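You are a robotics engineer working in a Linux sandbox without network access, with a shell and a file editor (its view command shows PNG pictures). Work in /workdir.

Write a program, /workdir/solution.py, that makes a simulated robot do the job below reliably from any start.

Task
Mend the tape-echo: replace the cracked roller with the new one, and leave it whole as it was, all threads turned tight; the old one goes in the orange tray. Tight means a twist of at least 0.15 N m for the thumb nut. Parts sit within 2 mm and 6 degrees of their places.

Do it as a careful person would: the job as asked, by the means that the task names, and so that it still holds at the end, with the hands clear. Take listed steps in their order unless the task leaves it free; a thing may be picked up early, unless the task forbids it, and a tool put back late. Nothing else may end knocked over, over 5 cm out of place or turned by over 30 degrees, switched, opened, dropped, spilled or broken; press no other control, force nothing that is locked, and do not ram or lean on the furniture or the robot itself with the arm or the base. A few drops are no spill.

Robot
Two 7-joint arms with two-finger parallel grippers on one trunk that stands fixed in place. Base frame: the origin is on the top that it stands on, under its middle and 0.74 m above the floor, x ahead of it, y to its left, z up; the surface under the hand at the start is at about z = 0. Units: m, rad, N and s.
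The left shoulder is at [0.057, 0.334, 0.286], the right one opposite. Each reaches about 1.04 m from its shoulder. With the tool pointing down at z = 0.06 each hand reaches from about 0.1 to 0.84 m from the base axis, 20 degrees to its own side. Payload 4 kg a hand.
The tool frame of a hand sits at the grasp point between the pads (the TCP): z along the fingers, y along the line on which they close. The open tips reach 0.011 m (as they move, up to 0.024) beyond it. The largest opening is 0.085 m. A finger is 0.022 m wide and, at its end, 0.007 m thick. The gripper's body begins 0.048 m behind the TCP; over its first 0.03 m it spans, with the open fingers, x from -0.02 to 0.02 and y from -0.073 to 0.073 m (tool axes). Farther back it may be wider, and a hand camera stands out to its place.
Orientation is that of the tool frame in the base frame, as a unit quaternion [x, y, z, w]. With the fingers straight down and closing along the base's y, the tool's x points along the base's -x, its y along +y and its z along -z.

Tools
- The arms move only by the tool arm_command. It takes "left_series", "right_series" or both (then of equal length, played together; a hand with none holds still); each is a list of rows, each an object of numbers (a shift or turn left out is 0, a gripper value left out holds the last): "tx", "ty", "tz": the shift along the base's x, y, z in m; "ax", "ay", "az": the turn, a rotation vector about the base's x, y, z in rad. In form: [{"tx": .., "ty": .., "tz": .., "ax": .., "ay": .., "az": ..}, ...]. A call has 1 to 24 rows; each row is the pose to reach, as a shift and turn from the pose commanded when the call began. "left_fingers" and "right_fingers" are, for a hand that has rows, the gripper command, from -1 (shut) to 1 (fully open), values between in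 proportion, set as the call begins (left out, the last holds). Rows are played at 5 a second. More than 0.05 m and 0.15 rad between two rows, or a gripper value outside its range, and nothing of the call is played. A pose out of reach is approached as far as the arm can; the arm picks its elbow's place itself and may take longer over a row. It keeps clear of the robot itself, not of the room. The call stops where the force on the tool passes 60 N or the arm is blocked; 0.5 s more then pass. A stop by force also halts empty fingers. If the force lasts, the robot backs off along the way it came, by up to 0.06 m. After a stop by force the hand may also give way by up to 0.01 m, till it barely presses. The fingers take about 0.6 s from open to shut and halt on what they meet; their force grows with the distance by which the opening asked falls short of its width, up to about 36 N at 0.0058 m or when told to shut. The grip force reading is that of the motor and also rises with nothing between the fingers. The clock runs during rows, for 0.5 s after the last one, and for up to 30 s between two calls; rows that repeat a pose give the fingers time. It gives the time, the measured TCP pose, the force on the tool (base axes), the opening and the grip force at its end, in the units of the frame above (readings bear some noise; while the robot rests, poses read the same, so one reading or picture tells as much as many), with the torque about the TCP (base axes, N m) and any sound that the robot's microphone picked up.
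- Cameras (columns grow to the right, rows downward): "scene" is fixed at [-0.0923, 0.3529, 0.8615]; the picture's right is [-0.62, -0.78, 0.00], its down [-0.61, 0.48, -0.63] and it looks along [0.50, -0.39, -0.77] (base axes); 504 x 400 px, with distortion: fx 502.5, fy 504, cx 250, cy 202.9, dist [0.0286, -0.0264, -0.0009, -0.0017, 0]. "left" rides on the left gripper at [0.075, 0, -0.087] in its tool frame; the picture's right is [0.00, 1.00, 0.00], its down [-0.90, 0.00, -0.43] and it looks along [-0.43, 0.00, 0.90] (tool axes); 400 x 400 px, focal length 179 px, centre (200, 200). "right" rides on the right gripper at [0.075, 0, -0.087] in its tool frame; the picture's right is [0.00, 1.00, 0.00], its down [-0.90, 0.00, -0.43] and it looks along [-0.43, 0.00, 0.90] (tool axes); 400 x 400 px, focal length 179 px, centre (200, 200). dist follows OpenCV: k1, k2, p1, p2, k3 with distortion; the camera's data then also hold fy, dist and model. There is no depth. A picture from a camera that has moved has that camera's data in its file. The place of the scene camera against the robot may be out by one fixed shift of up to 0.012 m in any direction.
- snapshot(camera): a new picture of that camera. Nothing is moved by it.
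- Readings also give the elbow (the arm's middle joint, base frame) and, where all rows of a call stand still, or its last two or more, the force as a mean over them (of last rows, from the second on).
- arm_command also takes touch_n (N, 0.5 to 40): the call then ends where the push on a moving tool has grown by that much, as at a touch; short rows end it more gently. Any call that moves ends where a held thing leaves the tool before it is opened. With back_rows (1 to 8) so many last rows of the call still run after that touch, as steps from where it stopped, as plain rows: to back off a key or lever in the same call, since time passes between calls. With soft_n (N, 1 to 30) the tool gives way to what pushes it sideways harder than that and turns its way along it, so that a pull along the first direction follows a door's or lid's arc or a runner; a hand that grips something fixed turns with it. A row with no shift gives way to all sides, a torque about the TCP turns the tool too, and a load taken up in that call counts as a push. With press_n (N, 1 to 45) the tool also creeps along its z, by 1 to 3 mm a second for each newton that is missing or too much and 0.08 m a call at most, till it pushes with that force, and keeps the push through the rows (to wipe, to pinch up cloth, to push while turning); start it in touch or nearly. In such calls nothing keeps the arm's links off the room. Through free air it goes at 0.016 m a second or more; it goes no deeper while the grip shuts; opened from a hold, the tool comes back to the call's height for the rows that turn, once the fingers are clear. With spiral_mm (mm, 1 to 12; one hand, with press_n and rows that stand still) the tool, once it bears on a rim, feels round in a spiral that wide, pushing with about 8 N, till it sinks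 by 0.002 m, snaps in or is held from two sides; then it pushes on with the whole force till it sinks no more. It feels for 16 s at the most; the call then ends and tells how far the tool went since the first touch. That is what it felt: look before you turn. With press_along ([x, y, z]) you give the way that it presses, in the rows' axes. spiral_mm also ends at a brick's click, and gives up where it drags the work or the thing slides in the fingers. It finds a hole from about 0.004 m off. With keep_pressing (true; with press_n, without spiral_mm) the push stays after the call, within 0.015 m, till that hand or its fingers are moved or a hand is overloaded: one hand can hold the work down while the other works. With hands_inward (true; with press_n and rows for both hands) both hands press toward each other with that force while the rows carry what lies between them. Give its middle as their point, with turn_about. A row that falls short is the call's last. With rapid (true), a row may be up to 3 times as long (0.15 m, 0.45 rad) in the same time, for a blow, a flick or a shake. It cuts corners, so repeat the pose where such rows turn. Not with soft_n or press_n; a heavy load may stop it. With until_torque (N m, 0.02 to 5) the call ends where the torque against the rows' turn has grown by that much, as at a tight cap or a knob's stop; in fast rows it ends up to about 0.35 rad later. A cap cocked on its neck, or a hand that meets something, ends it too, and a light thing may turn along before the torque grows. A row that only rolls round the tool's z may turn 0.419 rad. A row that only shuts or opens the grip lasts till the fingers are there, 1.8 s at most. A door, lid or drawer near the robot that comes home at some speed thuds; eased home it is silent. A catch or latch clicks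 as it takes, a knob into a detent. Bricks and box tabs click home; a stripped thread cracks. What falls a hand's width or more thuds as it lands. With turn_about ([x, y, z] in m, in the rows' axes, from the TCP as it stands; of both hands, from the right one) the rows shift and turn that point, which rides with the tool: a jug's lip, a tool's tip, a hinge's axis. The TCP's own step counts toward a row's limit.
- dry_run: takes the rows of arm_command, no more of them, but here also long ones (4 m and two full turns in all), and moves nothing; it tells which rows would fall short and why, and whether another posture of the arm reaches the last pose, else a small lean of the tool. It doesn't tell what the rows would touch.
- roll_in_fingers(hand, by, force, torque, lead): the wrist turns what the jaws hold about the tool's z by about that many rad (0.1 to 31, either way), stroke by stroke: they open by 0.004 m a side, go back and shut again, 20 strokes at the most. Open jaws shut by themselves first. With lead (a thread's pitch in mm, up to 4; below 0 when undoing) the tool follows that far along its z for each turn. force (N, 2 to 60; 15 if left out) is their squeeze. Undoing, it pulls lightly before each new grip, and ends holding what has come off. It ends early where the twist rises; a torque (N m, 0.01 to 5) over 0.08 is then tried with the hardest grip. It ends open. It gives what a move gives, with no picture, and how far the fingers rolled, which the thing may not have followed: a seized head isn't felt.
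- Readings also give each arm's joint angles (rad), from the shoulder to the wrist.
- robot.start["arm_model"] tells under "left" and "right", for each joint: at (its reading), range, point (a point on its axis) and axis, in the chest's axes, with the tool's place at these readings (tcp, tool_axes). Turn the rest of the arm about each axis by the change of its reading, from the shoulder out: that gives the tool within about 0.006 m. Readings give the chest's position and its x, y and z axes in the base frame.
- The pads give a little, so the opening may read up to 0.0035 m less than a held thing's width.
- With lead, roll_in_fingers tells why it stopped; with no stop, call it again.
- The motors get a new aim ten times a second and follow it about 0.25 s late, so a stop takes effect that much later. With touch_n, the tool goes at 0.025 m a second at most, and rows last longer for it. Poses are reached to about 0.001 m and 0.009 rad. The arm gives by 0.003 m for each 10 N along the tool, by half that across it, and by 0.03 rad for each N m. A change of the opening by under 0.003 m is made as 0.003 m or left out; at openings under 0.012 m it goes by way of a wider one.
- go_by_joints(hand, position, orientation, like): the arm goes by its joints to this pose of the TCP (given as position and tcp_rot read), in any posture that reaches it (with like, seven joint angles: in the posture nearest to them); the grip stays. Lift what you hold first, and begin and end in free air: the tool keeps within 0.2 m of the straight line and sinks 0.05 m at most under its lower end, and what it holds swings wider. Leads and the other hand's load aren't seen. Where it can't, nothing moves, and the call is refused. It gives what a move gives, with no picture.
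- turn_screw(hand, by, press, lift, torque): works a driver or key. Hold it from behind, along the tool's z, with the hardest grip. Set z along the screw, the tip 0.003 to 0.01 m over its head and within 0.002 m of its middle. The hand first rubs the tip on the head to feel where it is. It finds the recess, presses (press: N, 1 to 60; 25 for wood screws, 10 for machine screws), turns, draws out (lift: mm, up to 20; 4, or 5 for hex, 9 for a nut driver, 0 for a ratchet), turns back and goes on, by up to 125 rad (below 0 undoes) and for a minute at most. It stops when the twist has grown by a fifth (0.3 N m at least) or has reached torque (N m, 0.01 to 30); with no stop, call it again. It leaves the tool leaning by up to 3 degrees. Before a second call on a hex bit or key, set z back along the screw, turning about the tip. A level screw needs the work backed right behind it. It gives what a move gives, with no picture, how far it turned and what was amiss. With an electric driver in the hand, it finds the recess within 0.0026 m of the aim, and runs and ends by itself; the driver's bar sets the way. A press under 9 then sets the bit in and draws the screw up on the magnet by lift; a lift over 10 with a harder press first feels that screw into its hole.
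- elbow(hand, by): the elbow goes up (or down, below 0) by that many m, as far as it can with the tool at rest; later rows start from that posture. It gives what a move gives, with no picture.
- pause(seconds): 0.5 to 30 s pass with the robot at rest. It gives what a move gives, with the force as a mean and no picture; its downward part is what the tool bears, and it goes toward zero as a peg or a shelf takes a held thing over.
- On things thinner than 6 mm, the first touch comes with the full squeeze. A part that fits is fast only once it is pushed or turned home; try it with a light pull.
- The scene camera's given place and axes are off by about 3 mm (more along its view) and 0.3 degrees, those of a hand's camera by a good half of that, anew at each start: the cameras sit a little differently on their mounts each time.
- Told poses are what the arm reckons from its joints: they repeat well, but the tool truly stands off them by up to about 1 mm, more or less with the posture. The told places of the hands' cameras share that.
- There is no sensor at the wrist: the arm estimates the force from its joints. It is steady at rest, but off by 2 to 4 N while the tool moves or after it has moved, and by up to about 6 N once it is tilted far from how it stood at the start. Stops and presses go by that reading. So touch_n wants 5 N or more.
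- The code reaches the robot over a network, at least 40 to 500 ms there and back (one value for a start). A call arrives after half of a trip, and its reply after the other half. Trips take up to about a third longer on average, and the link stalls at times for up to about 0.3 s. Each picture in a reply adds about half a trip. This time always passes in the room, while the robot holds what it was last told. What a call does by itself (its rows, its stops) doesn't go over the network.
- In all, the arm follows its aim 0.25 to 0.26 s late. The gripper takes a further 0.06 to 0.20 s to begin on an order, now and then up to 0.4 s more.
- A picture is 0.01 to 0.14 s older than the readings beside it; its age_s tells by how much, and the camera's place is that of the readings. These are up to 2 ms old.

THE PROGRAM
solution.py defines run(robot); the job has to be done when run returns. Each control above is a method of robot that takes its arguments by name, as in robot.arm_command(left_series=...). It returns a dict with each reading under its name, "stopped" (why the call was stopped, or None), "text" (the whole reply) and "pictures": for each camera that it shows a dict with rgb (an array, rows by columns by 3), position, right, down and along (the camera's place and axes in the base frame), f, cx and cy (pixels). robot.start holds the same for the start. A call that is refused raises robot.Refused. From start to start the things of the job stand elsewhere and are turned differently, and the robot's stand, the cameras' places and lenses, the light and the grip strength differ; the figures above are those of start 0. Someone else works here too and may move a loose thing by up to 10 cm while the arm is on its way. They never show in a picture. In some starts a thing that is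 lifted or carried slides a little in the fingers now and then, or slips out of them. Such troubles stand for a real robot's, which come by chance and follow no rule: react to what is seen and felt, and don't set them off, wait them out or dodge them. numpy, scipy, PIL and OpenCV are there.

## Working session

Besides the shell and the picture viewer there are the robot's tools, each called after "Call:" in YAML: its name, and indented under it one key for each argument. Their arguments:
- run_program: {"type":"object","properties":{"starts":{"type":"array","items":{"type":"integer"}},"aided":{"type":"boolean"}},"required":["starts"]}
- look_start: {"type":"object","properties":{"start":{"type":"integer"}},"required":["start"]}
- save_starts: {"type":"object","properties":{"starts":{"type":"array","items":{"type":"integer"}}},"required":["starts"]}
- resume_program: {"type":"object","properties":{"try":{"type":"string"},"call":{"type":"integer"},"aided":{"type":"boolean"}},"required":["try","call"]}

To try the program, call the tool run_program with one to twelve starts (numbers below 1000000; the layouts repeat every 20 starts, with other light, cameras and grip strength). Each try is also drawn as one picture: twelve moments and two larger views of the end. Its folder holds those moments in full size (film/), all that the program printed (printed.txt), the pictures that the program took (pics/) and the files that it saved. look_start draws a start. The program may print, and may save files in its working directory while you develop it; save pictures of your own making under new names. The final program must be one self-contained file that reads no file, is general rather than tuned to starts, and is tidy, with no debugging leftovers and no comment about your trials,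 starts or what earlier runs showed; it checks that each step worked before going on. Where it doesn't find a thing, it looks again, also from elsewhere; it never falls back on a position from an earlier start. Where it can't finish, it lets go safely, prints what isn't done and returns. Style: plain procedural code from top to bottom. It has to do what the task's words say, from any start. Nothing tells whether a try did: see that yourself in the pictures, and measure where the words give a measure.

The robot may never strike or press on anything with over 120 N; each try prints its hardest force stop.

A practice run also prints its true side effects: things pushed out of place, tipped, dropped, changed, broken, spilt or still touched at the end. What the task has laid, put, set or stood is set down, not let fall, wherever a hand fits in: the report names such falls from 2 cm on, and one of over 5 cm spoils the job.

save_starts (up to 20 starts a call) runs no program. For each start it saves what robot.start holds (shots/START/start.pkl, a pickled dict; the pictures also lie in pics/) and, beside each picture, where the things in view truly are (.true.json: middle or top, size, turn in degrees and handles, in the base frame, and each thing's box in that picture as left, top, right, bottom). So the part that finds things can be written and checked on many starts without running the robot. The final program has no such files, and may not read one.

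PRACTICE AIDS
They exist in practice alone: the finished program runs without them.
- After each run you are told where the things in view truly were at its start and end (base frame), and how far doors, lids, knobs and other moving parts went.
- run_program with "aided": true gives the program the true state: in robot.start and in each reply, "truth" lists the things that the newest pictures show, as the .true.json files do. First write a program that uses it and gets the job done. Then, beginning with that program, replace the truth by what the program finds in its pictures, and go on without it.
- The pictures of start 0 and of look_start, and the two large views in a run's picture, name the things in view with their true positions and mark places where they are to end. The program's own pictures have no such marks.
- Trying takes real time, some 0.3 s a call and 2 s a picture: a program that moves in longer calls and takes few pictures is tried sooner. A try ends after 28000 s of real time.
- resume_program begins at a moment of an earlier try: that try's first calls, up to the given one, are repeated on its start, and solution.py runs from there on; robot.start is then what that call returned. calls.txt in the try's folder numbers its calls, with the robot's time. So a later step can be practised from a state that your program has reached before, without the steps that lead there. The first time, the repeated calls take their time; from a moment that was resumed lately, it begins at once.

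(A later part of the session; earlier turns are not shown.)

```bash
cd /workdir; wc -l core.py; sed -n 1,420p core.py
```

```text
1022 core.py
"""Mend the tape echo: open it, swap the cracked roller for the new one and close it again.

One hand does the work, with its own camera. A place is [x, y, floor, angle]: where a thing's
middle is, the height that it stands on, and the hand's yaw for it. Where a thing or the hand
leans, two more numbers give that as a rotation vector about x and y. Lengths are in m.
"""
import cv2
import numpy as np
from scipy.optimize import least_squares
from scipy.spatial.transform import Rotation
from scipy.special import erf

SIDE = {'left': 1, 'right': -1}
SHOULDER = np.array([0.057, 0.334, 0.286])
UNTANGLED = [0.0, 0.3, -0.6, 1.5, 0.2, 1.4, 2.4]
WIDE = 0.085
TIPS = 0.024  # how far the shut fingers reach beyond the TCP

# The echo, in its own axes: x toward the knobs, y to the left.
BOARD, DECK, COVER_SEAT, NUT_SEAT, THREAD_START = 0.009, 0.059, 0.060, 0.098, 0.1042
COVER_AT = (-0.012, 0.0)
STUDS = {'left nut': (-0.012, 0.082), 'right nut': (-0.012, -0.082)}
SPINDLE = (-0.0185, -0.045)
SPINDLE_YAW = np.radians(-27)  # the fingers pass between stud, capstan and heads
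STACK = {'old roller': 0.064, 'spacer': 0.076, 'cap': 0.082}
FITTINGS = [  # middle, half sizes, top
    ((0.0, 0.0), (0.085, 0.13), DECK),
    *[((0.059, y), (0.013, 0.013), 0.076) for y in (-0.07, 0.0, 0.07)],
    *[((-0.012, y), (0.004, 0.004), 0.110) for y in (-0.082, 0.082)],
    *[((-0.012, y), (0.007, 0.007), 0.080) for y in (-0.11, 0.11)],
    ((-0.002, 0.02), (0.008, 0.03), 0.080),
    ((-0.011, -0.045), (0.015, 0.004), 0.086),
    ((-0.0185, -0.042), (0.007, 0.022), 0.064),
]
PITCH = 0.001
STROKE = np.radians([-78, 243])
TIGHT = 0.22

# To turn a nut over: the height of its rim's middle before and after each quarter turn, and where
# that lies on the pads (sideways, and up from their tips) so that their corners just clear the floor.
QUARTER_TURNS = [(0.0045, 0.0118, (-0.003, 0.0007)), (0.0118, 0.0095, (0.003, 0.005))]
LEAN_BACK, LEAN_OVER = np.radians([-25, 65])

# grip: the TCP's height over a held part's foot; lead: how far its pin stands over its seat;
# hem: the height of its rim's lower edge; ring: the radius of the hole or hub that shows on top.
NUT = dict(kind='nut', width=0.0236, height=0.014, grip=0.026, lead=0.006, hem=0.005, ring=0.0035)
ROLLER = dict(width=0.0276, height=0.012, grip=0.025, lead=0.022, hem=0.001, ring=0.007)
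PARTS = {
    'left nut': NUT,
    'right nut': NUT,
    'old roller': dict(ROLLER, kind='old roller'),
    'new roller': dict(ROLLER, kind='new roller'),
    'spacer': dict(kind='spacer', width=0.0184, height=0.006, grip=0.0245, lead=0.010, hem=0.002, ring=None),
    'cap': dict(kind='cap', width=0.0154, height=0.009, grip=0.0245, lead=0.004, hem=0.001, ring=None),
    'cover': dict(kind='cover', width=0.056, length=0.192, height=0.038, grip=0.036, lead=0.015),
    'tray': dict(kind='tray', width=0.09, length=0.08, height=0.024),
}

job = {}


class Mishap(Exception):
    """One attempt went wrong; the step can be tried again."""


class Trouble(Exception):
    """The job cannot be finished."""


# ---------------------------------------------------------------- geometry

def turned(angle):
    c, s = np.cos(angle), np.sin(angle)
    return np.array([[c, -s], [s, c]])


def nearest_turn(angle, near, period):
    return angle + period * np.round((near - angle) / period)


def axes_of(place):
    """The columns point along a thing, across it and up."""
    lean = np.zeros(3)
    lean[:len(place) - 4] = place[4:]
    return (Rotation.from_rotvec(lean) * Rotation.from_rotvec([0, 0, place[3]])).as_matrix()


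def apart(a, b):
    return np.linalg.norm(np.subtract(a[:2], b[:2]))


def on_echo(xy):
    return job['echo'][:2] + np.asarray(xy) @ turned(job['echo'][2]).T


def set_echo(cover):
    angle = nearest_turn(cover[3] - np.pi / 2, 0, np.pi)
    job['echo'] = np.append(cover[:2] - turned(angle) @ COVER_AT, angle)


def within_reach(xy, z, hand):
    """The point nearest to xy where the hand can point straight down at height z."""
    shoulder = SHOULDER * (1, SIDE[hand], 1)
    rise = z + 0.31 - shoulder[2]
    least, most = np.sqrt(np.maximum(np.array([0.277, 0.695]) ** 2 - rise ** 2, 0))
    out = np.asarray(xy[:2]) - shoulder[:2]
    return shoulder[:2] + out * np.clip(np.linalg.norm(out), least, most) / np.linalg.norm(out)


def reaches(place, hand):
    return all(apart(within_reach(place, z, hand), place) < 0.002 for z in (place[2] + 0.025, 0.15))


def block_of(name, place):
    part = PARTS[name]
    half = np.array([part.get('length', part['width']), part['width']]) / 2
    return place[:2], half, place[3], place[2] + part['height']


def blocks(*without):
    """What stands in the way, each as middle, half sizes, angle and top."""
    fixed = [(on_echo(xy), half, job['echo'][2], top) for xy, half, top in FITTINGS]
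    return fixed + [block_of(name, place) for name, place in job['places'].items() if name not in without]


def gap_to(block, xy):
    """How far the points lie outside a block, seen from above (below 0: inside)."""
    over = np.abs((xy - block[0]) @ turned(block[2])) - block[1]
    return np.linalg.norm(np.maximum(over, 0), axis=-1) + np.minimum(over.max(-1), 0)


def in_seat(name, place):
    return name in job['seats'] and apart(place, job['seats'][name]) < 0.01


def floor_at(xy, name):
    """The height that a thing comes to rest on at these points."""
    places, angle = job['places'], job['echo'][2]
    tops = [(on_echo((0.01, 0)), (0.145, 0.29), angle, BOARD), (on_echo((0, 0)), (0.085, 0.13), angle, DECK)]
    if 'cover' in places and name != 'cover':
        tops.append(block_of('cover', places['cover']))
    if 'tray' in places and name != 'tray':
        tops.append((*block_of('tray', places['tray'])[:3], places['tray'][2] + 0.004))
    if name in job['seats']:
        tops.append((job['seats'][name][:2], (0.007, 0.007), angle, job['seats'][name][2]))
    return np.max([np.where(gap_to(top, xy) < 0, top[3], 0.0) for top in tops], axis=0)


def opening_for(name):
    return PARTS[name]['width'] + (0.018 if name == 'cover' else 0.012)


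def crowding(name, place, obstacles, margin):
    """0 where the part, and the open hand round it, keep clear of the obstacles; more the worse."""
    part, half_open = PARTS[name], opening_for(name) / 2
    points = []
    for y in np.arange(-0.07, 0.071, 0.005):
        rise = np.interp(abs(y) - half_open, [0.008, 0.011, 0.035], [-0.024, 0.005, 0.035])
        points += [(x, y, rise) for x in np.array([-1, 0, 1]) * (0.012 if rise < 0.01 else 0.018)]
    points += [(x, y, 0.06) for x in (-0.1, -0.075, -0.05) for y in (-0.03, 0, 0.03)]
    points += [(x, y, -part['grip']) for x in np.linspace(-0.5, 0.5, 21) * part.get('length', part['width'])
               for y in np.array([-0.5, 0, 0.5]) * part['width']]
    points = np.array(points)
    xy = place[:2] + points[:, :2] @ turned(place[3]).T
    z = place[2] + part['grip'] + points[:, 2]
    return sum(np.sum(np.maximum(margin - gap_to(block, xy[z < block[3] - 0.002]), 0) ** 2) for block in obstacles)


def roomiest_yaw(name, place, liked):
    leaflet = [(on_echo((0.3, 0)), (0.13 - 0.36 * z, 0.3), job['echo'][2], z + 0.03) for z in (0, 0.03, 0.06, 0.09)]
    obstacles = blocks(name) + leaflet
    yaws = job['echo'][2] + SIDE[job['hand']] * np.radians(np.arange(-75, 211, 15))
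    costs = 1e-6 * np.abs(yaws - liked) + [crowding(name, np.append(place[:3], yaw), obstacles, 0.008) for yaw in yaws]
    for failed in job['failed grips']:
        if apart(failed, place) < 0.02:
            costs += 1e-4 * np.cos(yaws - failed[3]) ** 4
    return yaws[np.argmin(costs)]


def free_spot(name, hands):
    """Where to lay a part aside: on the front of the deck or before the echo, else beside the echo."""
    obstacles = blocks(name) + job['shunned']
    if PARTS[name] is NUT:
        cover = job['seats']['cover']
        obstacles.append((cover[:2], (0.016, 0.08), cover[3], NUT_SEAT))  # where the fingers take the cover
    row = sorted(np.arange(-0.11, 0.111, 0.005), key=lambda y: apart(on_echo((0, y)), aim()))
    front = [(-0.067, y, DECK) for y in row] + [(-0.117, y, BOARD) for y in row]
    sides = [(x, s * y, BOARD) for x in np.arange(-0.1, 0.1, 0.01) for y in np.arange(0.18, 0.26, 0.01) for s in (1, -1)]
    sides.sort(key=lambda at: apart(at, (-0.07, -SIDE[job['worker']] * 0.21)))
    yaw = job['echo'][2] if name == 'cover' else nearest_turn(job['echo'][2], aim()[3], np.pi)
    for x, y, floor in sides if name == 'cover' else front + sides:
        spot = np.array([*on_echo((x, y)), floor, yaw])
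        if all(reaches(spot, hand) for hand in hands) and crowding(name, spot, obstacles, 0.012) == 0:
            return spot
    raise Trouble(f'there is no room to lay the {name} down')


# ---------------------------------------------------------------- seeing

def look():
    """A picture from the hand's camera, with the camera's place corrected."""
    hand = job['hand']
    picture = dict(job['robot'].snapshot(camera=hand)['pictures'][hand])
    return corrected(picture, job['camera error'][hand])


def heading(picture):
    return np.arctan2(picture['down'][1], picture['down'][0])


def corrected(picture, error):
    return dict(picture, position=picture['position'] + np.append(turned(heading(picture)) @ error[:2], error[2]))


def grid(middle, half, cell):
    steps = np.arange(-round(half / cell), round(half / cell) + 1) * cell
    return np.stack(np.meshgrid(middle[0] + steps, middle[1] + steps, indexing='ij'), -1)


def pixels_of(picture, xy, z):
    ray = np.dstack([xy, np.full(xy.shape[:2], z)]) - picture['position']
    depth = np.maximum(ray @ picture['along'], 1e-3)
    column = picture['cx'] - 0.5 + picture['f'] * (ray @ picture['right']) / depth
    row = picture['cy'] - 0.5 + picture['f'] * (ray @ picture['down']) / depth
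    return column.astype(np.float32), row.astype(np.float32)


def in_view(picture, xy, z):
    """Which of the points lie in the part of the picture that the fingers leave free."""
    column, row = pixels_of(picture, xy, z)
    return (np.abs(column - 200) < 192) & (row > 8) & (row < 215)


def from_above(picture, xy, z):
    """The picture's colours at a grid of points on the level z."""
    rgb = np.asarray(picture['rgb'], np.float32)
    return cv2.remap(rgb, *pixels_of(picture, xy, z), cv2.INTER_LINEAR, borderMode=cv2.BORDER_REPLICATE)


def stripes(xy, angle, scale, blur):
    """The three white stripes along the cover."""
    along, across = np.moveaxis(xy @ turned(angle) / scale, -1, 0)
    ends = 1 + erf((0.055 - np.abs(along)) / blur)
    return ends * sum(np.exp(-((across - offset) / blur) ** 2) for offset in (-0.007, 0, 0.007))


def standardised(values):
    return (values - values.mean()) / (values.std() + 1e-6)


def light_lines(picture, xy, z):
    """What is light and narrower than 7 mm, at a grid of points on the level z."""
    size = round(0.0035 / apart(xy[0, 0], xy[0, 1])) * 2 + 1
    return cv2.morphologyEx(from_above(picture, xy, z).mean(2), cv2.MORPH_TOPHAT, np.ones((size, size), np.uint8))


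def fit_stripes(picture, near, z, half):
    """The stripes' middle, angle and seeming scale on the level z, and how well they match (up to 1)."""
    xy, window = grid(near, half + 0.07, 0.001), grid((0, 0), 0.07, 0.001)
    lines, middles = light_lines(picture, xy, z), xy[70:-70, 70:-70]
    free = in_view(picture, middles, z)
    matches = []
    for angle in np.radians(np.arange(0, 180, 3)):
        inside = (np.abs(window @ turned(angle)) < (0.064, 0.016)).all(2)
        pattern = np.zeros(inside.shape, np.float32)
        pattern[inside] = standardised(stripes(window[inside], angle, 1, 0.002))
        box = np.float32(inside / inside.sum())
        spread = cv2.matchTemplate(lines ** 2, box, cv2.TM_CCORR) - cv2.matchTemplate(lines, box, cv2.TM_CCORR) ** 2
        match = cv2.matchTemplate(lines, pattern * box, cv2.TM_CCORR) / np.sqrt(np.abs(spread) + 25)
        best = np.unravel_index((match * free).argmax(), match.shape)
        matches.append((match[best], *middles[best], angle))
    guess = [*max(matches)[1:], 1, 0.0018]
    for _ in range(2):
        xy = grid((0, 0), 0.063, 0.0005)[:, 96:-96] @ turned(guess[2]).T + guess[:2]
        lines = standardised(light_lines(picture, xy, z))
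        fit = least_squares(lambda q: (standardised(stripes(xy - q[:2], *q[2:])) - lines).ravel(), guess,
                            bounds=([-2, -2, -7, 0.5, 0.0005], [2, 2, 7, 2, 0.0035]),
                            x_scale=[0.001, 0.001, 0.01, 0.01, 0.001], max_nfev=30)
        guess = fit.x
    return fit.x[:2], fit.x[2], fit.x[3], 1 - np.mean(fit.fun ** 2) / 2


def see_cover(picture, near, floor, half):
    xy, angle, scale, match = fit_stripes(picture, near, floor + PARTS['cover']['height'], half)
    if match > 0.8 and abs(scale - 1) < 0.07:
        return match - abs(scale - 1), np.array([*xy, floor, angle])


def fit_slant(picture, pose):
    """Refine the stripes' pose [x, y, z, angle, lean]. Returns it and how well they match."""
    eye = picture['position']
    window = np.dstack([grid((0, 0), 0.063, 0.0005)[:, 96:-96], np.zeros((253, 61))])

    def misfit(q, points, lines, blur):
        rays, origin = (points - eye) @ axes_of(q), (eye - q[:3]) @ axes_of(q)
        on_top = origin[:2] - rays[..., :2] * origin[2] / rays[..., 2:]
        return np.append(standardised(stripes(on_top, 0, 1, blur)) - lines, 15 * q[4:])

    for blur in (0.003, 0.002, 0.0016):
        points = pose[:3] + window @ axes_of(pose).T
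        lines = standardised(light_lines(picture, points[..., :2], points[..., 2]))
        fit = least_squares(misfit, pose, args=(points, lines, blur), x_scale=[1, 1, 1, 10, 30, 30], max_nfev=20)
        pose = fit.x
    return pose, 1 - np.mean(fit.fun ** 2) / 2


def see_askew(picture, near, half):
    """The place of a cover that may lie at any height and slant."""
    fits = {z: fit_stripes(picture, near, z, half) for z in (0.047, 0.097, 0.135)}
    z = max(fits, key=lambda level: fits[level][3])
    (xy, angle, scale, _), eye = fits[z], picture['position']
    pose, match = fit_slant(picture, np.array([*(eye + (np.append(xy, z) - eye) / scale), angle, 0, 0]))
    if match > 0.8 and 0.03 < pose[2] < 0.16 and np.hypot(*pose[4:]) < 0.8:
        return pose - [0, 0, PARTS['cover']['height'], 0, 0, 0]


def see_tray(picture, near, half):
    xy = grid(near, half + 0.07, 0.001)
    red, green, blue = np.moveaxis(np.log(from_above(picture, xy, BOARD + 0.022) + 8), -1, 0)
    orange = np.uint8((red - green > 0.4) & (green - blue > 0.3))
    orange = cv2.morphologyEx(orange, cv2.MORPH_OPEN, np.ones((3, 3), np.uint8))
    outlines = cv2.findContours(orange, cv2.RETR_EXTERNAL, cv2.CHAIN_APPROX_SIMPLE)[0]
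    for outline in sorted(outlines, key=cv2.contourArea, reverse=True):
        (column, row), sides, _ = cv2.minAreaRect(outline)
        if 70 < min(sides) and max(sides) < 115 and cv2.contourArea(outline) > 0.6 * np.prod(sides):
            return np.array([*(xy[0, 0] + np.array([row, column]) * 0.001), BOARD, job['echo'][2]])


def edges(shades, cell):
    """Each point's edge as a vector at twice its angle, of a length that levels off at 1."""
    gx, gy = np.gradient(cv2.GaussianBlur(shades, (0, 0), 0.0005 / cell), cell * 1000, axis=(0, 1))
    xx, yy, xy = (gx * gx).mean(2), (gy * gy).mean(2), (gx * gy).mean(2)
    strength = np.sqrt(xx + yy) + 1e-6
    return np.dstack([xx - yy, 2 * xy]) / (strength * (strength + 0.1))[..., None]


def shifted(image, by):
    matrix = np.array([[1, 0, -by[1]], [0, 1, -by[0]]], float)
    return cv2.warpAffine(image, matrix, image.shape[::-1], borderMode=cv2.BORDER_REPLICATE)


def ring_colour(shades, inner, outer, cell):
    """Brightness, redness and yellowness (all as logarithms) of a ring round each point."""
    radius = np.linalg.norm(grid((0, 0), outer, cell), axis=2)
    ring = np.float32((radius >= inner) & (radius <= outer))
    red, green, blue = np.moveaxis(cv2.filter2D(shades, -1, ring / ring.sum()), -1, 0)
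    return (red + green + blue) / 3, red - green, green - blue


def coloured_like(part, shades, cell):
    radius = part['width'] / 2
    light, red, yellow = ring_colour(shades, 0.65 * radius, 0.88 * radius, cell)
    _, _, hub_yellow = ring_colour(shades, 0.28 * radius, 0.45 * radius, cell)
    grey = (red > -0.1) & (red < 0.26) & (yellow < 0.36)
    return {
        'nut': grey & (light > 3.9) & (hub_yellow < yellow + 0.15),
        'cap': red - yellow > 0.4,
        'spacer': (red > 0.18) & (yellow - red > 0.25),
        'new roller': grey & (hub_yellow > yellow + 0.15),
        'old roller': (red > 0.24) & (hub_yellow > yellow + 0.1),
    }[part['kind']]


def round_scores(picture, part, xy, floor, cell):
    """How well the part would fit the picture with its middle at each point: outline, ring and colour."""
    shades = np.log(from_above(picture, xy, floor + part['height']) + 8)
    top, foot = edges(shades, cell), edges(np.log(from_above(picture, xy, floor + part['hem']) + 8), cell)
    to_camera = picture['position'][:2] - xy
    outline = ring = 0
    for angle in np.arange(32) * np.pi / 16:
        out, radial = turned(angle)[:, 0], np.float32(turned(2 * angle)[:, 0])
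        rim = out * part['width'] / 2 / cell
        outline += np.maximum(shifted(top @ radial, rim), (to_camera @ out > 0) * shifted(foot @ radial, rim)) / 32
        if part['ring']:
            ring += shifted(top @ radial, out * part['ring'] / cell) / 32
    score = (2 * outline + ring) / 3 if part['ring'] else outline
    return score * coloured_like(part, shades, cell)


def see_round(picture, name, near, floor, half):
    part, wide = PARTS[name], half > 0.05
    cell = 0.001 if wide else 0.0004
    xy = grid(near, half + part['width'] / 2, cell)
    score = round_scores(picture, part, xy, floor, cell)
    score *= (np.abs(xy - near[:2]).max(2) <= half) & (floor_at(xy, name) == floor)
    if wide:
        top, eye = floor + part['height'], picture['position']
        score *= in_view(picture, xy, top)
        for block in blocks(name, 'tray') + job['shunned']:
            if block[3] > floor + 0.005:
                sight_line = xy + (eye[:2] - xy) * max(block[3] - top, 0) / (eye[2] - top)
                score *= (gap_to(block, xy) > 0) & (gap_to(block, sight_line) > 0)
    best = np.unravel_index(score.argmax(), score.shape)
    if score[best] > 0.25:
        return score[best], np.array([*xy[best], floor, 0.0])


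def see(picture, name, near, half):
    """The place of a thing within half of near, or None."""
    if name == 'tray':
        return see_tray(picture, near, half)
    if name == 'cover' and name in job['doubtful']:
        return see_askew(picture, near, half + 0.02)
    floors = np.unique(floor_at(grid(near, half, 0.005), name))
    if name == 'cover':
        found = [see_cover(picture, near, floor, half) for floor in floors]
        found = [hit for hit in found if hit and floor_at(hit[1][:2], name) == hit[1][2]]
    else:
        found = [hit for floor in floors if (hit := see_round(picture, name, near, floor, half))]
    if found:
        # A thing also fits, nearly as well, a little farther off on a floor below its own.
        score, place = max(found, key=lambda hit: hit[0])
        rivals = [hit[1] for hit in found if hit[0] > 0.7 * score and apart(hit[1], place) < 0.03]
        return max(rivals, key=lambda rival: rival[2])


def scan(picture, name):
    """The place of a thing anywhere in the picture, or None."""
    height = picture['position'][2]
    middle = picture['position'][:2] + 0.2 * height * turned(heading(picture))[:, 0]
```

```bash
cd /workdir; sed -n 420,800p core.py
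```

```text
    middle = picture['position'][:2] + 0.2 * height * turned(heading(picture))[:, 0]
    return see(picture, name, middle, 0.65 * height)


# ---------------------------------------------------------------- moving

def reading(what):
    return job['reading'][f"{job['hand']}_{what}"]


def measured():
    """The TCP's position and yaw; the wrist's joint tells which full turn the yaw is in."""
    x, y, _, _ = reading('tcp_rot')
    roughly = SIDE[job['hand']] * (2.0 - reading('joint angles')[6])
    return np.append(reading('position'), nearest_turn(2 * np.arctan2(-x, y), roughly, 2 * np.pi))


def measured_lean():
    x, y, z = Rotation.from_quat(reading('tcp_rot')).apply([0, 0, -1])
    return np.array([-y, x]) / np.sinc(np.arccos(min(z, 1)) / np.pi)


def aim():
    return job['aim'][job['hand']]


def holds(name):
    return -0.005 < reading('finger_gap') - PARTS[name]['width'] < 0.003


def move(goal, opening=None, step=0.045, wait=0, **options):
    """Go straight to [x, y, z, yaw], upright unless a lean follows. Returns why the move was stopped, if it was."""
    goal, lean = np.array(goal[:4]), np.append(goal[4:], [0, 0])[:2] - measured_lean()
    hand, change = job['hand'], goal - aim()
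    if abs(change[3]) > 0.5:
        options['rapid'] = True
    if abs(change[3]) > 0.5 or not change.any():
        lean *= 0
    whole = np.r_[change[:3], lean, change[3]]
    turn = 0.41 if 'rapid' in options else 0.14
    count = int(np.ceil(max(np.linalg.norm(whole[:3]) / step, np.linalg.norm(whole[3:]) / turn, 1)))
    count = min(count, 24 - wait)
    shares = [0] * wait + [(i + 1) / count for i in range(count)]
    options[hand + '_series'] = [dict(zip(('tx', 'ty', 'tz', 'ax', 'ay', 'az'), (whole * s).tolist())) for s in shares]
    if opening is not None:
        options[hand + '_fingers'] = min(2 * opening / WIDE - 1, 1)
    job['reading'] = job['robot'].arm_command(**options)

    # Rows count from the commanded pose, which is not told: keep an estimate of it.
    stopped, miss = job['reading']['stopped'], measured() - goal
    job['aim'][hand] = goal + miss * (1 if stopped or np.linalg.norm(miss[:3]) > 0.003 else 0.25)
    if job['held'] and not holds(job['held']):
        name, job['held'] = job['held'], None
        job['places'][name] = np.array([*aim()[:2], floor_at(aim()[:2], name), aim()[3]])
        raise Mishap(f'the {name} slipped out of the fingers')
    if 'touch_n' not in options and 'press_n' not in options and (stopped or np.linalg.norm(miss[:3]) > 0.012):
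        raise Mishap(f'the arm did not get there ({stopped or "out of reach"})')
    return stopped


def at_height(z):
    return np.array([*aim()[:2], z, aim()[3]])


def fingers(opening):
    move(aim(), opening, wait=1)


def feel(goal, force, step=0.004):
    """Go slowly till the tool meets something. Returns the height reached."""
    move(goal, step=step, touch_n=force)
    return measured()[2]


def clear_height(xy):
    """The lowest height at which the hand and what it holds pass over everything on the way to xy."""
    name = job['held']
    if name in (None, 'cover'):
        return 0.158 if name else 0.15
    way = np.linspace(aim()[:2], xy[:2], 60)
    tops = [block[3] for block in blocks(name) if gap_to(block, way).min() < 0.03]
    return max(tops + [BOARD]) + 0.012 + PARTS[name]['grip']


def travel(xy, z, yaw, opening=None):
    if apart(xy, aim()) > 0.012 or abs(yaw - aim()[3]) > 0.1:
        high = max(clear_height(xy), z)
        if aim()[2] < high - 0.003:
            move(at_height(high))
        move([*xy[:2], high, yaw], opening)
        if high == z:
            return
    if job['held'] or z > aim()[2] - 0.005:
        move([*xy[:2], z, yaw], opening)
    elif move([*xy[:2], z, yaw], opening, step=0.01, touch_n=15):
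        job['failed grips'].append(np.array([*xy[:2], z, yaw]))
        raise Mishap('the hand met something on its way down')


def park():
    side = SIDE[job['hand']]
    move(at_height(max(aim()[2], 0.25)))
    move([0.36, side * 0.25, 0.34, 0])
    move([0.38, side * 0.52, 0.36, side * 1.1])


def change_hands():
    park()
    job['hand'] = 'left' if job['hand'] == 'right' else 'right'
    move([0.33, SIDE[job['hand']] * 0.17, 0.3, 0])


# ---------------------------------------------------------------- finding, taking and laying

def close_in(name, place):
    """Hover over a thing till two looks in a row agree on its place. None if it is not there."""
    part = PARTS[name]
    hover = part['height'] + {'cover': 0.062, 'tray': 0.1}.get(name, 0.045)
    opening = None if job['held'] else opening_for(name) + (0.011 if name == 'cover' else 0.004)
    for looks in range(5):
        travel(place, place[2] + hover, place[3], opening)
        seen = see(look(), name, place, 0.04 if name == 'tray' else 0.018)
        if seen is None:
            return None
        seen[3] = nearest_turn(seen[3], place[3], np.pi) if name == 'cover' else place[3]
        if looks and np.linalg.norm(seen[:3] - place[:3]) < (0.004 if name == 'tray' else 0.002):
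            return (seen + place) / 2
        place = seen


def with_yaw(name, place, last):
    """The place, with the yaw to take the thing by."""
    if name == 'tray':
        yaw = job['echo'][2]
    elif name == 'cover':
        yaw = nearest_turn(nearest_turn(place[3], last[3], np.pi), SIDE[job['hand']] * 1.4, 2 * np.pi)
    elif in_seat(name, place):
        yaw = job['seats'][name][3]
    else:
        yaw = roomiest_yaw(name, place, 0 if last is None else last[3])
    return np.append(place[:3], yaw)


def lookouts(near):
    posts = [on_echo((x, y)) for x in (0.13, -0.01) for y in (0, 0.15, -0.15, 0.3, -0.3)]
    posts.sort(key=lambda post: apart(post, near))
    above = np.array([min(near[0] + 0.04, on_echo((0.13, 0))[0]), near[1]])
    return [above] + posts[:3] + [above] + posts[3:]


def locate(name):
    """Find a thing and hover over it, looking round from several places if it is not where it was."""
    last = job['places'].get(name)
    for source in lookouts(on_echo((0.1, 0))) if last is None else [last] + lookouts(last):
        place = source
        if len(source) == 2:
            travel(within_reach(source, 0.17, job['hand']), 0.17, 0, None if job['held'] else WIDE)
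            place = scan(look(), name)
            if place is None:
                continue
        if not reaches(place, job['hand']):
            other = 'left' if job['hand'] == 'right' else 'right'
            if job['held'] or not reaches(place, other):
                continue
            change_hands()
        place = close_in(name, with_yaw(name, place, last))
        if place is not None:
            job['places'][name] = place
            return place
    raise Mishap(f'the {name} was not found')


def grip(name, place):
    point = place[:3] + [0, 0, PARTS[name]['grip']]
    move([*(point + 0.02 * axes_of(place)[:, 2]), *place[3:]], opening_for(name))
    down = feel([*point, *place[3:]], 10) < point[2] + (0.008 if name == 'cover' else 0.003)
    if down:
        fingers(0)
    if not (down and holds(name)):
        job['failed grips'].append(place)
        raise Mishap(f'the fingers missed the {name}' if down else f'the fingers met something over the {name}')


def stroke_ends():
    """The least and the greatest yaw of a stroke at a nut."""
    return np.sort(STROKE * SIDE[job['hand']])


def note_nut(name, height):
    """A nut's seat is as high as the nut stands on its thread."""
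    xy, height = on_echo(STUDS[name]), np.clip(height, NUT_SEAT, THREAD_START)
    job['seats'][name] = job['places'][name] = np.array([*xy, height, job['echo'][2]])


def swing(name, yaw):
    """Turn the open hand round a nut on its stud."""
    move([*aim()[:2], job['seats'][name][2] + NUT['grip'], yaw], opening_for(name), wait=2)


def stroke(name, yaw):
    """Grip a nut on its stud and turn it to this yaw, following the thread."""
    rise = PITCH * (yaw - aim()[3]) / (2 * np.pi)
    move([*aim()[:2], aim()[2] + rise, yaw], 0, wait=2)
    if not holds(name):
        raise Mishap(f'the fingers lost their hold on the {name}')
    note_nut(name, job['seats'][name][2] + rise)


def comes_off():
    """A light pull on the gripped nut: does it follow?"""
    start = aim()
    if not move(at_height(start[2] + 0.005), step=0.002, touch_n=8) or measured()[2] > start[2] + 0.003:
        return True
    move(start)
    return False


def unscrew(name, place):
    low, high = stroke_ends()
    travel(place, 0.15, low)
    grip(name, np.append(place[:3], low))
    for strokes in range(13):
        if job['seats'][name][2] > THREAD_START - 0.0003 and comes_off():
            return
        if strokes:
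            swing(name, low)
        stroke(name, high)
    raise Trouble(f'the {name} does not come off')


def pick(name):
    """Find a part and lift it; a nut on its stud is unscrewed for that."""
    place = locate(name)
    if name in STUDS and in_seat(name, place):
        unscrew(name, place)
    else:
        grip(name, place)
    job['held'] = name
    move(at_height(aim()[2] + 0.028 + 0.1 * np.linalg.norm(place[4:])), step=0.01)


def release(place):
    name, job['held'] = job['held'], None
    job['places'][name] = place
    fingers(opening_for(name))
    move(at_height(aim()[2] + 0.03))


def lay(spot):
    """Set the held part down on a spot and let go of it."""
    name = job['held']
    level = spot[2] + PARTS[name]['grip']
    travel(spot, level + 0.018, spot[3])
    for _ in range(2):
        if feel([*spot[:2], level - 0.008, spot[3]], 7) < level + 0.009:
            return release(spot)
    job['shunned'].append(block_of(name, spot))
    raise Mishap(f'something is in the way under the {name}')


def lay_aside(name):
    lay(free_spot(name, {job['hand'], job['worker']}))


def fetch(name):
    """Get a part into the working hand; what only the other hand reaches is passed over."""
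    pick(name)
    if job['hand'] != job['worker']:
        lay_aside(name)
        change_hands()
        pick(name)


def upturned(name):
    """Pinch the very top of a nut: is that its narrow hub?"""
    place = locate(name)
    feel([*place[:2], place[2] + NUT['grip'] + 0.009, place[3]], 10)
    fingers(0)
    gap = reading('finger_gap')
    fingers(opening_for(name))
    return 0.008 < gap < 0.018


def leaning(spot, height, tilt, on_pad):
    """The hand's pose, leaning by tilt, that has a point of the pads at a height over the spot."""
    pose = np.array([*spot[:2], spot[2] + height, spot[3], *(tilt * turned(spot[3])[:, 1])])
    pose[:3] += axes_of(pose) @ [-on_pad[0], 0, TIPS - 0.001 - on_pad[1]]
    return pose


def turn_over(name):
    """On top of the cover, stand the held, upturned nut on its rim and then on its hub."""
    side = SIDE[job['hand']]
    spot = np.array([*on_echo((COVER_AT[0], -side * 0.03)), NUT_SEAT, side * np.pi / 3])
    lay(spot)
    for before, after, on_pad in QUARTER_TURNS:
        move(leaning(spot, before + 0.02, LEAN_BACK, on_pad), opening_for(name))
        feel(leaning(spot, before, LEAN_BACK, on_pad), 7)
        fingers(0)
        if not holds(name):
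            raise Mishap(f'the fingers missed the {name}')
        job['held'] = name
        move(leaning(spot, 0.03, LEAN_BACK, on_pad), step=0.01)
        move(leaning(spot, 0.03, LEAN_OVER, on_pad))
        feel(leaning(spot, after - 0.002, LEAN_OVER, on_pad), 7)
        job['held'] = None
        fingers(opening_for(name))
        move(leaning(spot, 0.045, LEAN_OVER, on_pad))
        move(leaning(spot, 0.045, LEAN_BACK, on_pad))
    move(at_height(NUT_SEAT + 0.06))


def set_right(name):
    """After a mishap: lay the cover level, or turn a nut that has come to lie upturned."""
    if name == 'cover':
        fetch(name)
        lay_aside(name)
    elif name in STUDS and upturned(name):
        fetch(name)
        turn_over(name)
    job['doubtful'].remove(name)


def bring(name, deliver):
    """Pick a part up wherever it lies and deliver it."""
    try:
        if name in job['doubtful']:
            set_right(name)
        fetch(name)
        deliver(name)
    except Mishap:
        job['doubtful'].add(name)
        raise


def recover():
    """Get clear, and put down a part that is still held so that it is gripped afresh."""
    if not job['held'] and reading('finger_force') > 5:
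        fingers(reading('finger_gap') + 0.012)
    move(at_height(max(aim()[2], clear_height(aim()))), step=0.02)
    if job['held']:
        lay_aside(job['held'])


# ---------------------------------------------------------------- the steps of the job

def spread_arms():
    """Bring both arms, in a plain posture, to where their cameras overlook the table."""
    for hand, side in SIDE.items():
        job['hand'] = hand
        job['aim'][hand] = measured()
        joints = reading('joint angles')
        if abs(joints[0]) > 1.5 or joints[6] < 0:
            move([0.38, side * max(0.28, side * aim()[1]), 0.40, aim()[3]])
            job['reading'] = job['robot'].go_by_joints(hand=hand, position=[0.38, side * 0.25, 0.40],
                                                       orientation=[0, 1, 0, 0], like=UNTANGLED)
            job['aim'][hand] = measured()
    for hand, side in SIDE.items():
        job['hand'] = hand
        move([0.33, side * 0.17, 0.32, 0], WIDE)


def find_echo():
    """Find the echo by its cover, and the tray and the new roller beside it."""
    for x, y, z in [(0.33, 0.17, 0.32), (0.40, 0.15, 0.38), (0.34, 0.3, 0.34)]:
        pictures = []
        for hand, side in SIDE.items():
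            job['hand'] = hand
            move([x, side * y, z, 0])
            pictures.append(look())
        hits = [see_cover(picture, picture['position'] + (0.07, 0, 0), COVER_SEAT, 0.24) for picture in pictures]
        if any(hits):
            break
    else:
        raise Mishap('the echo was not found')
    cover = max(filter(None, hits), key=lambda hit: hit[0])[1]
    set_echo(cover)
    job['places']['cover'] = cover
    for name in ('tray', 'new roller'):
        for picture in pictures:
            place = scan(picture, name)
```

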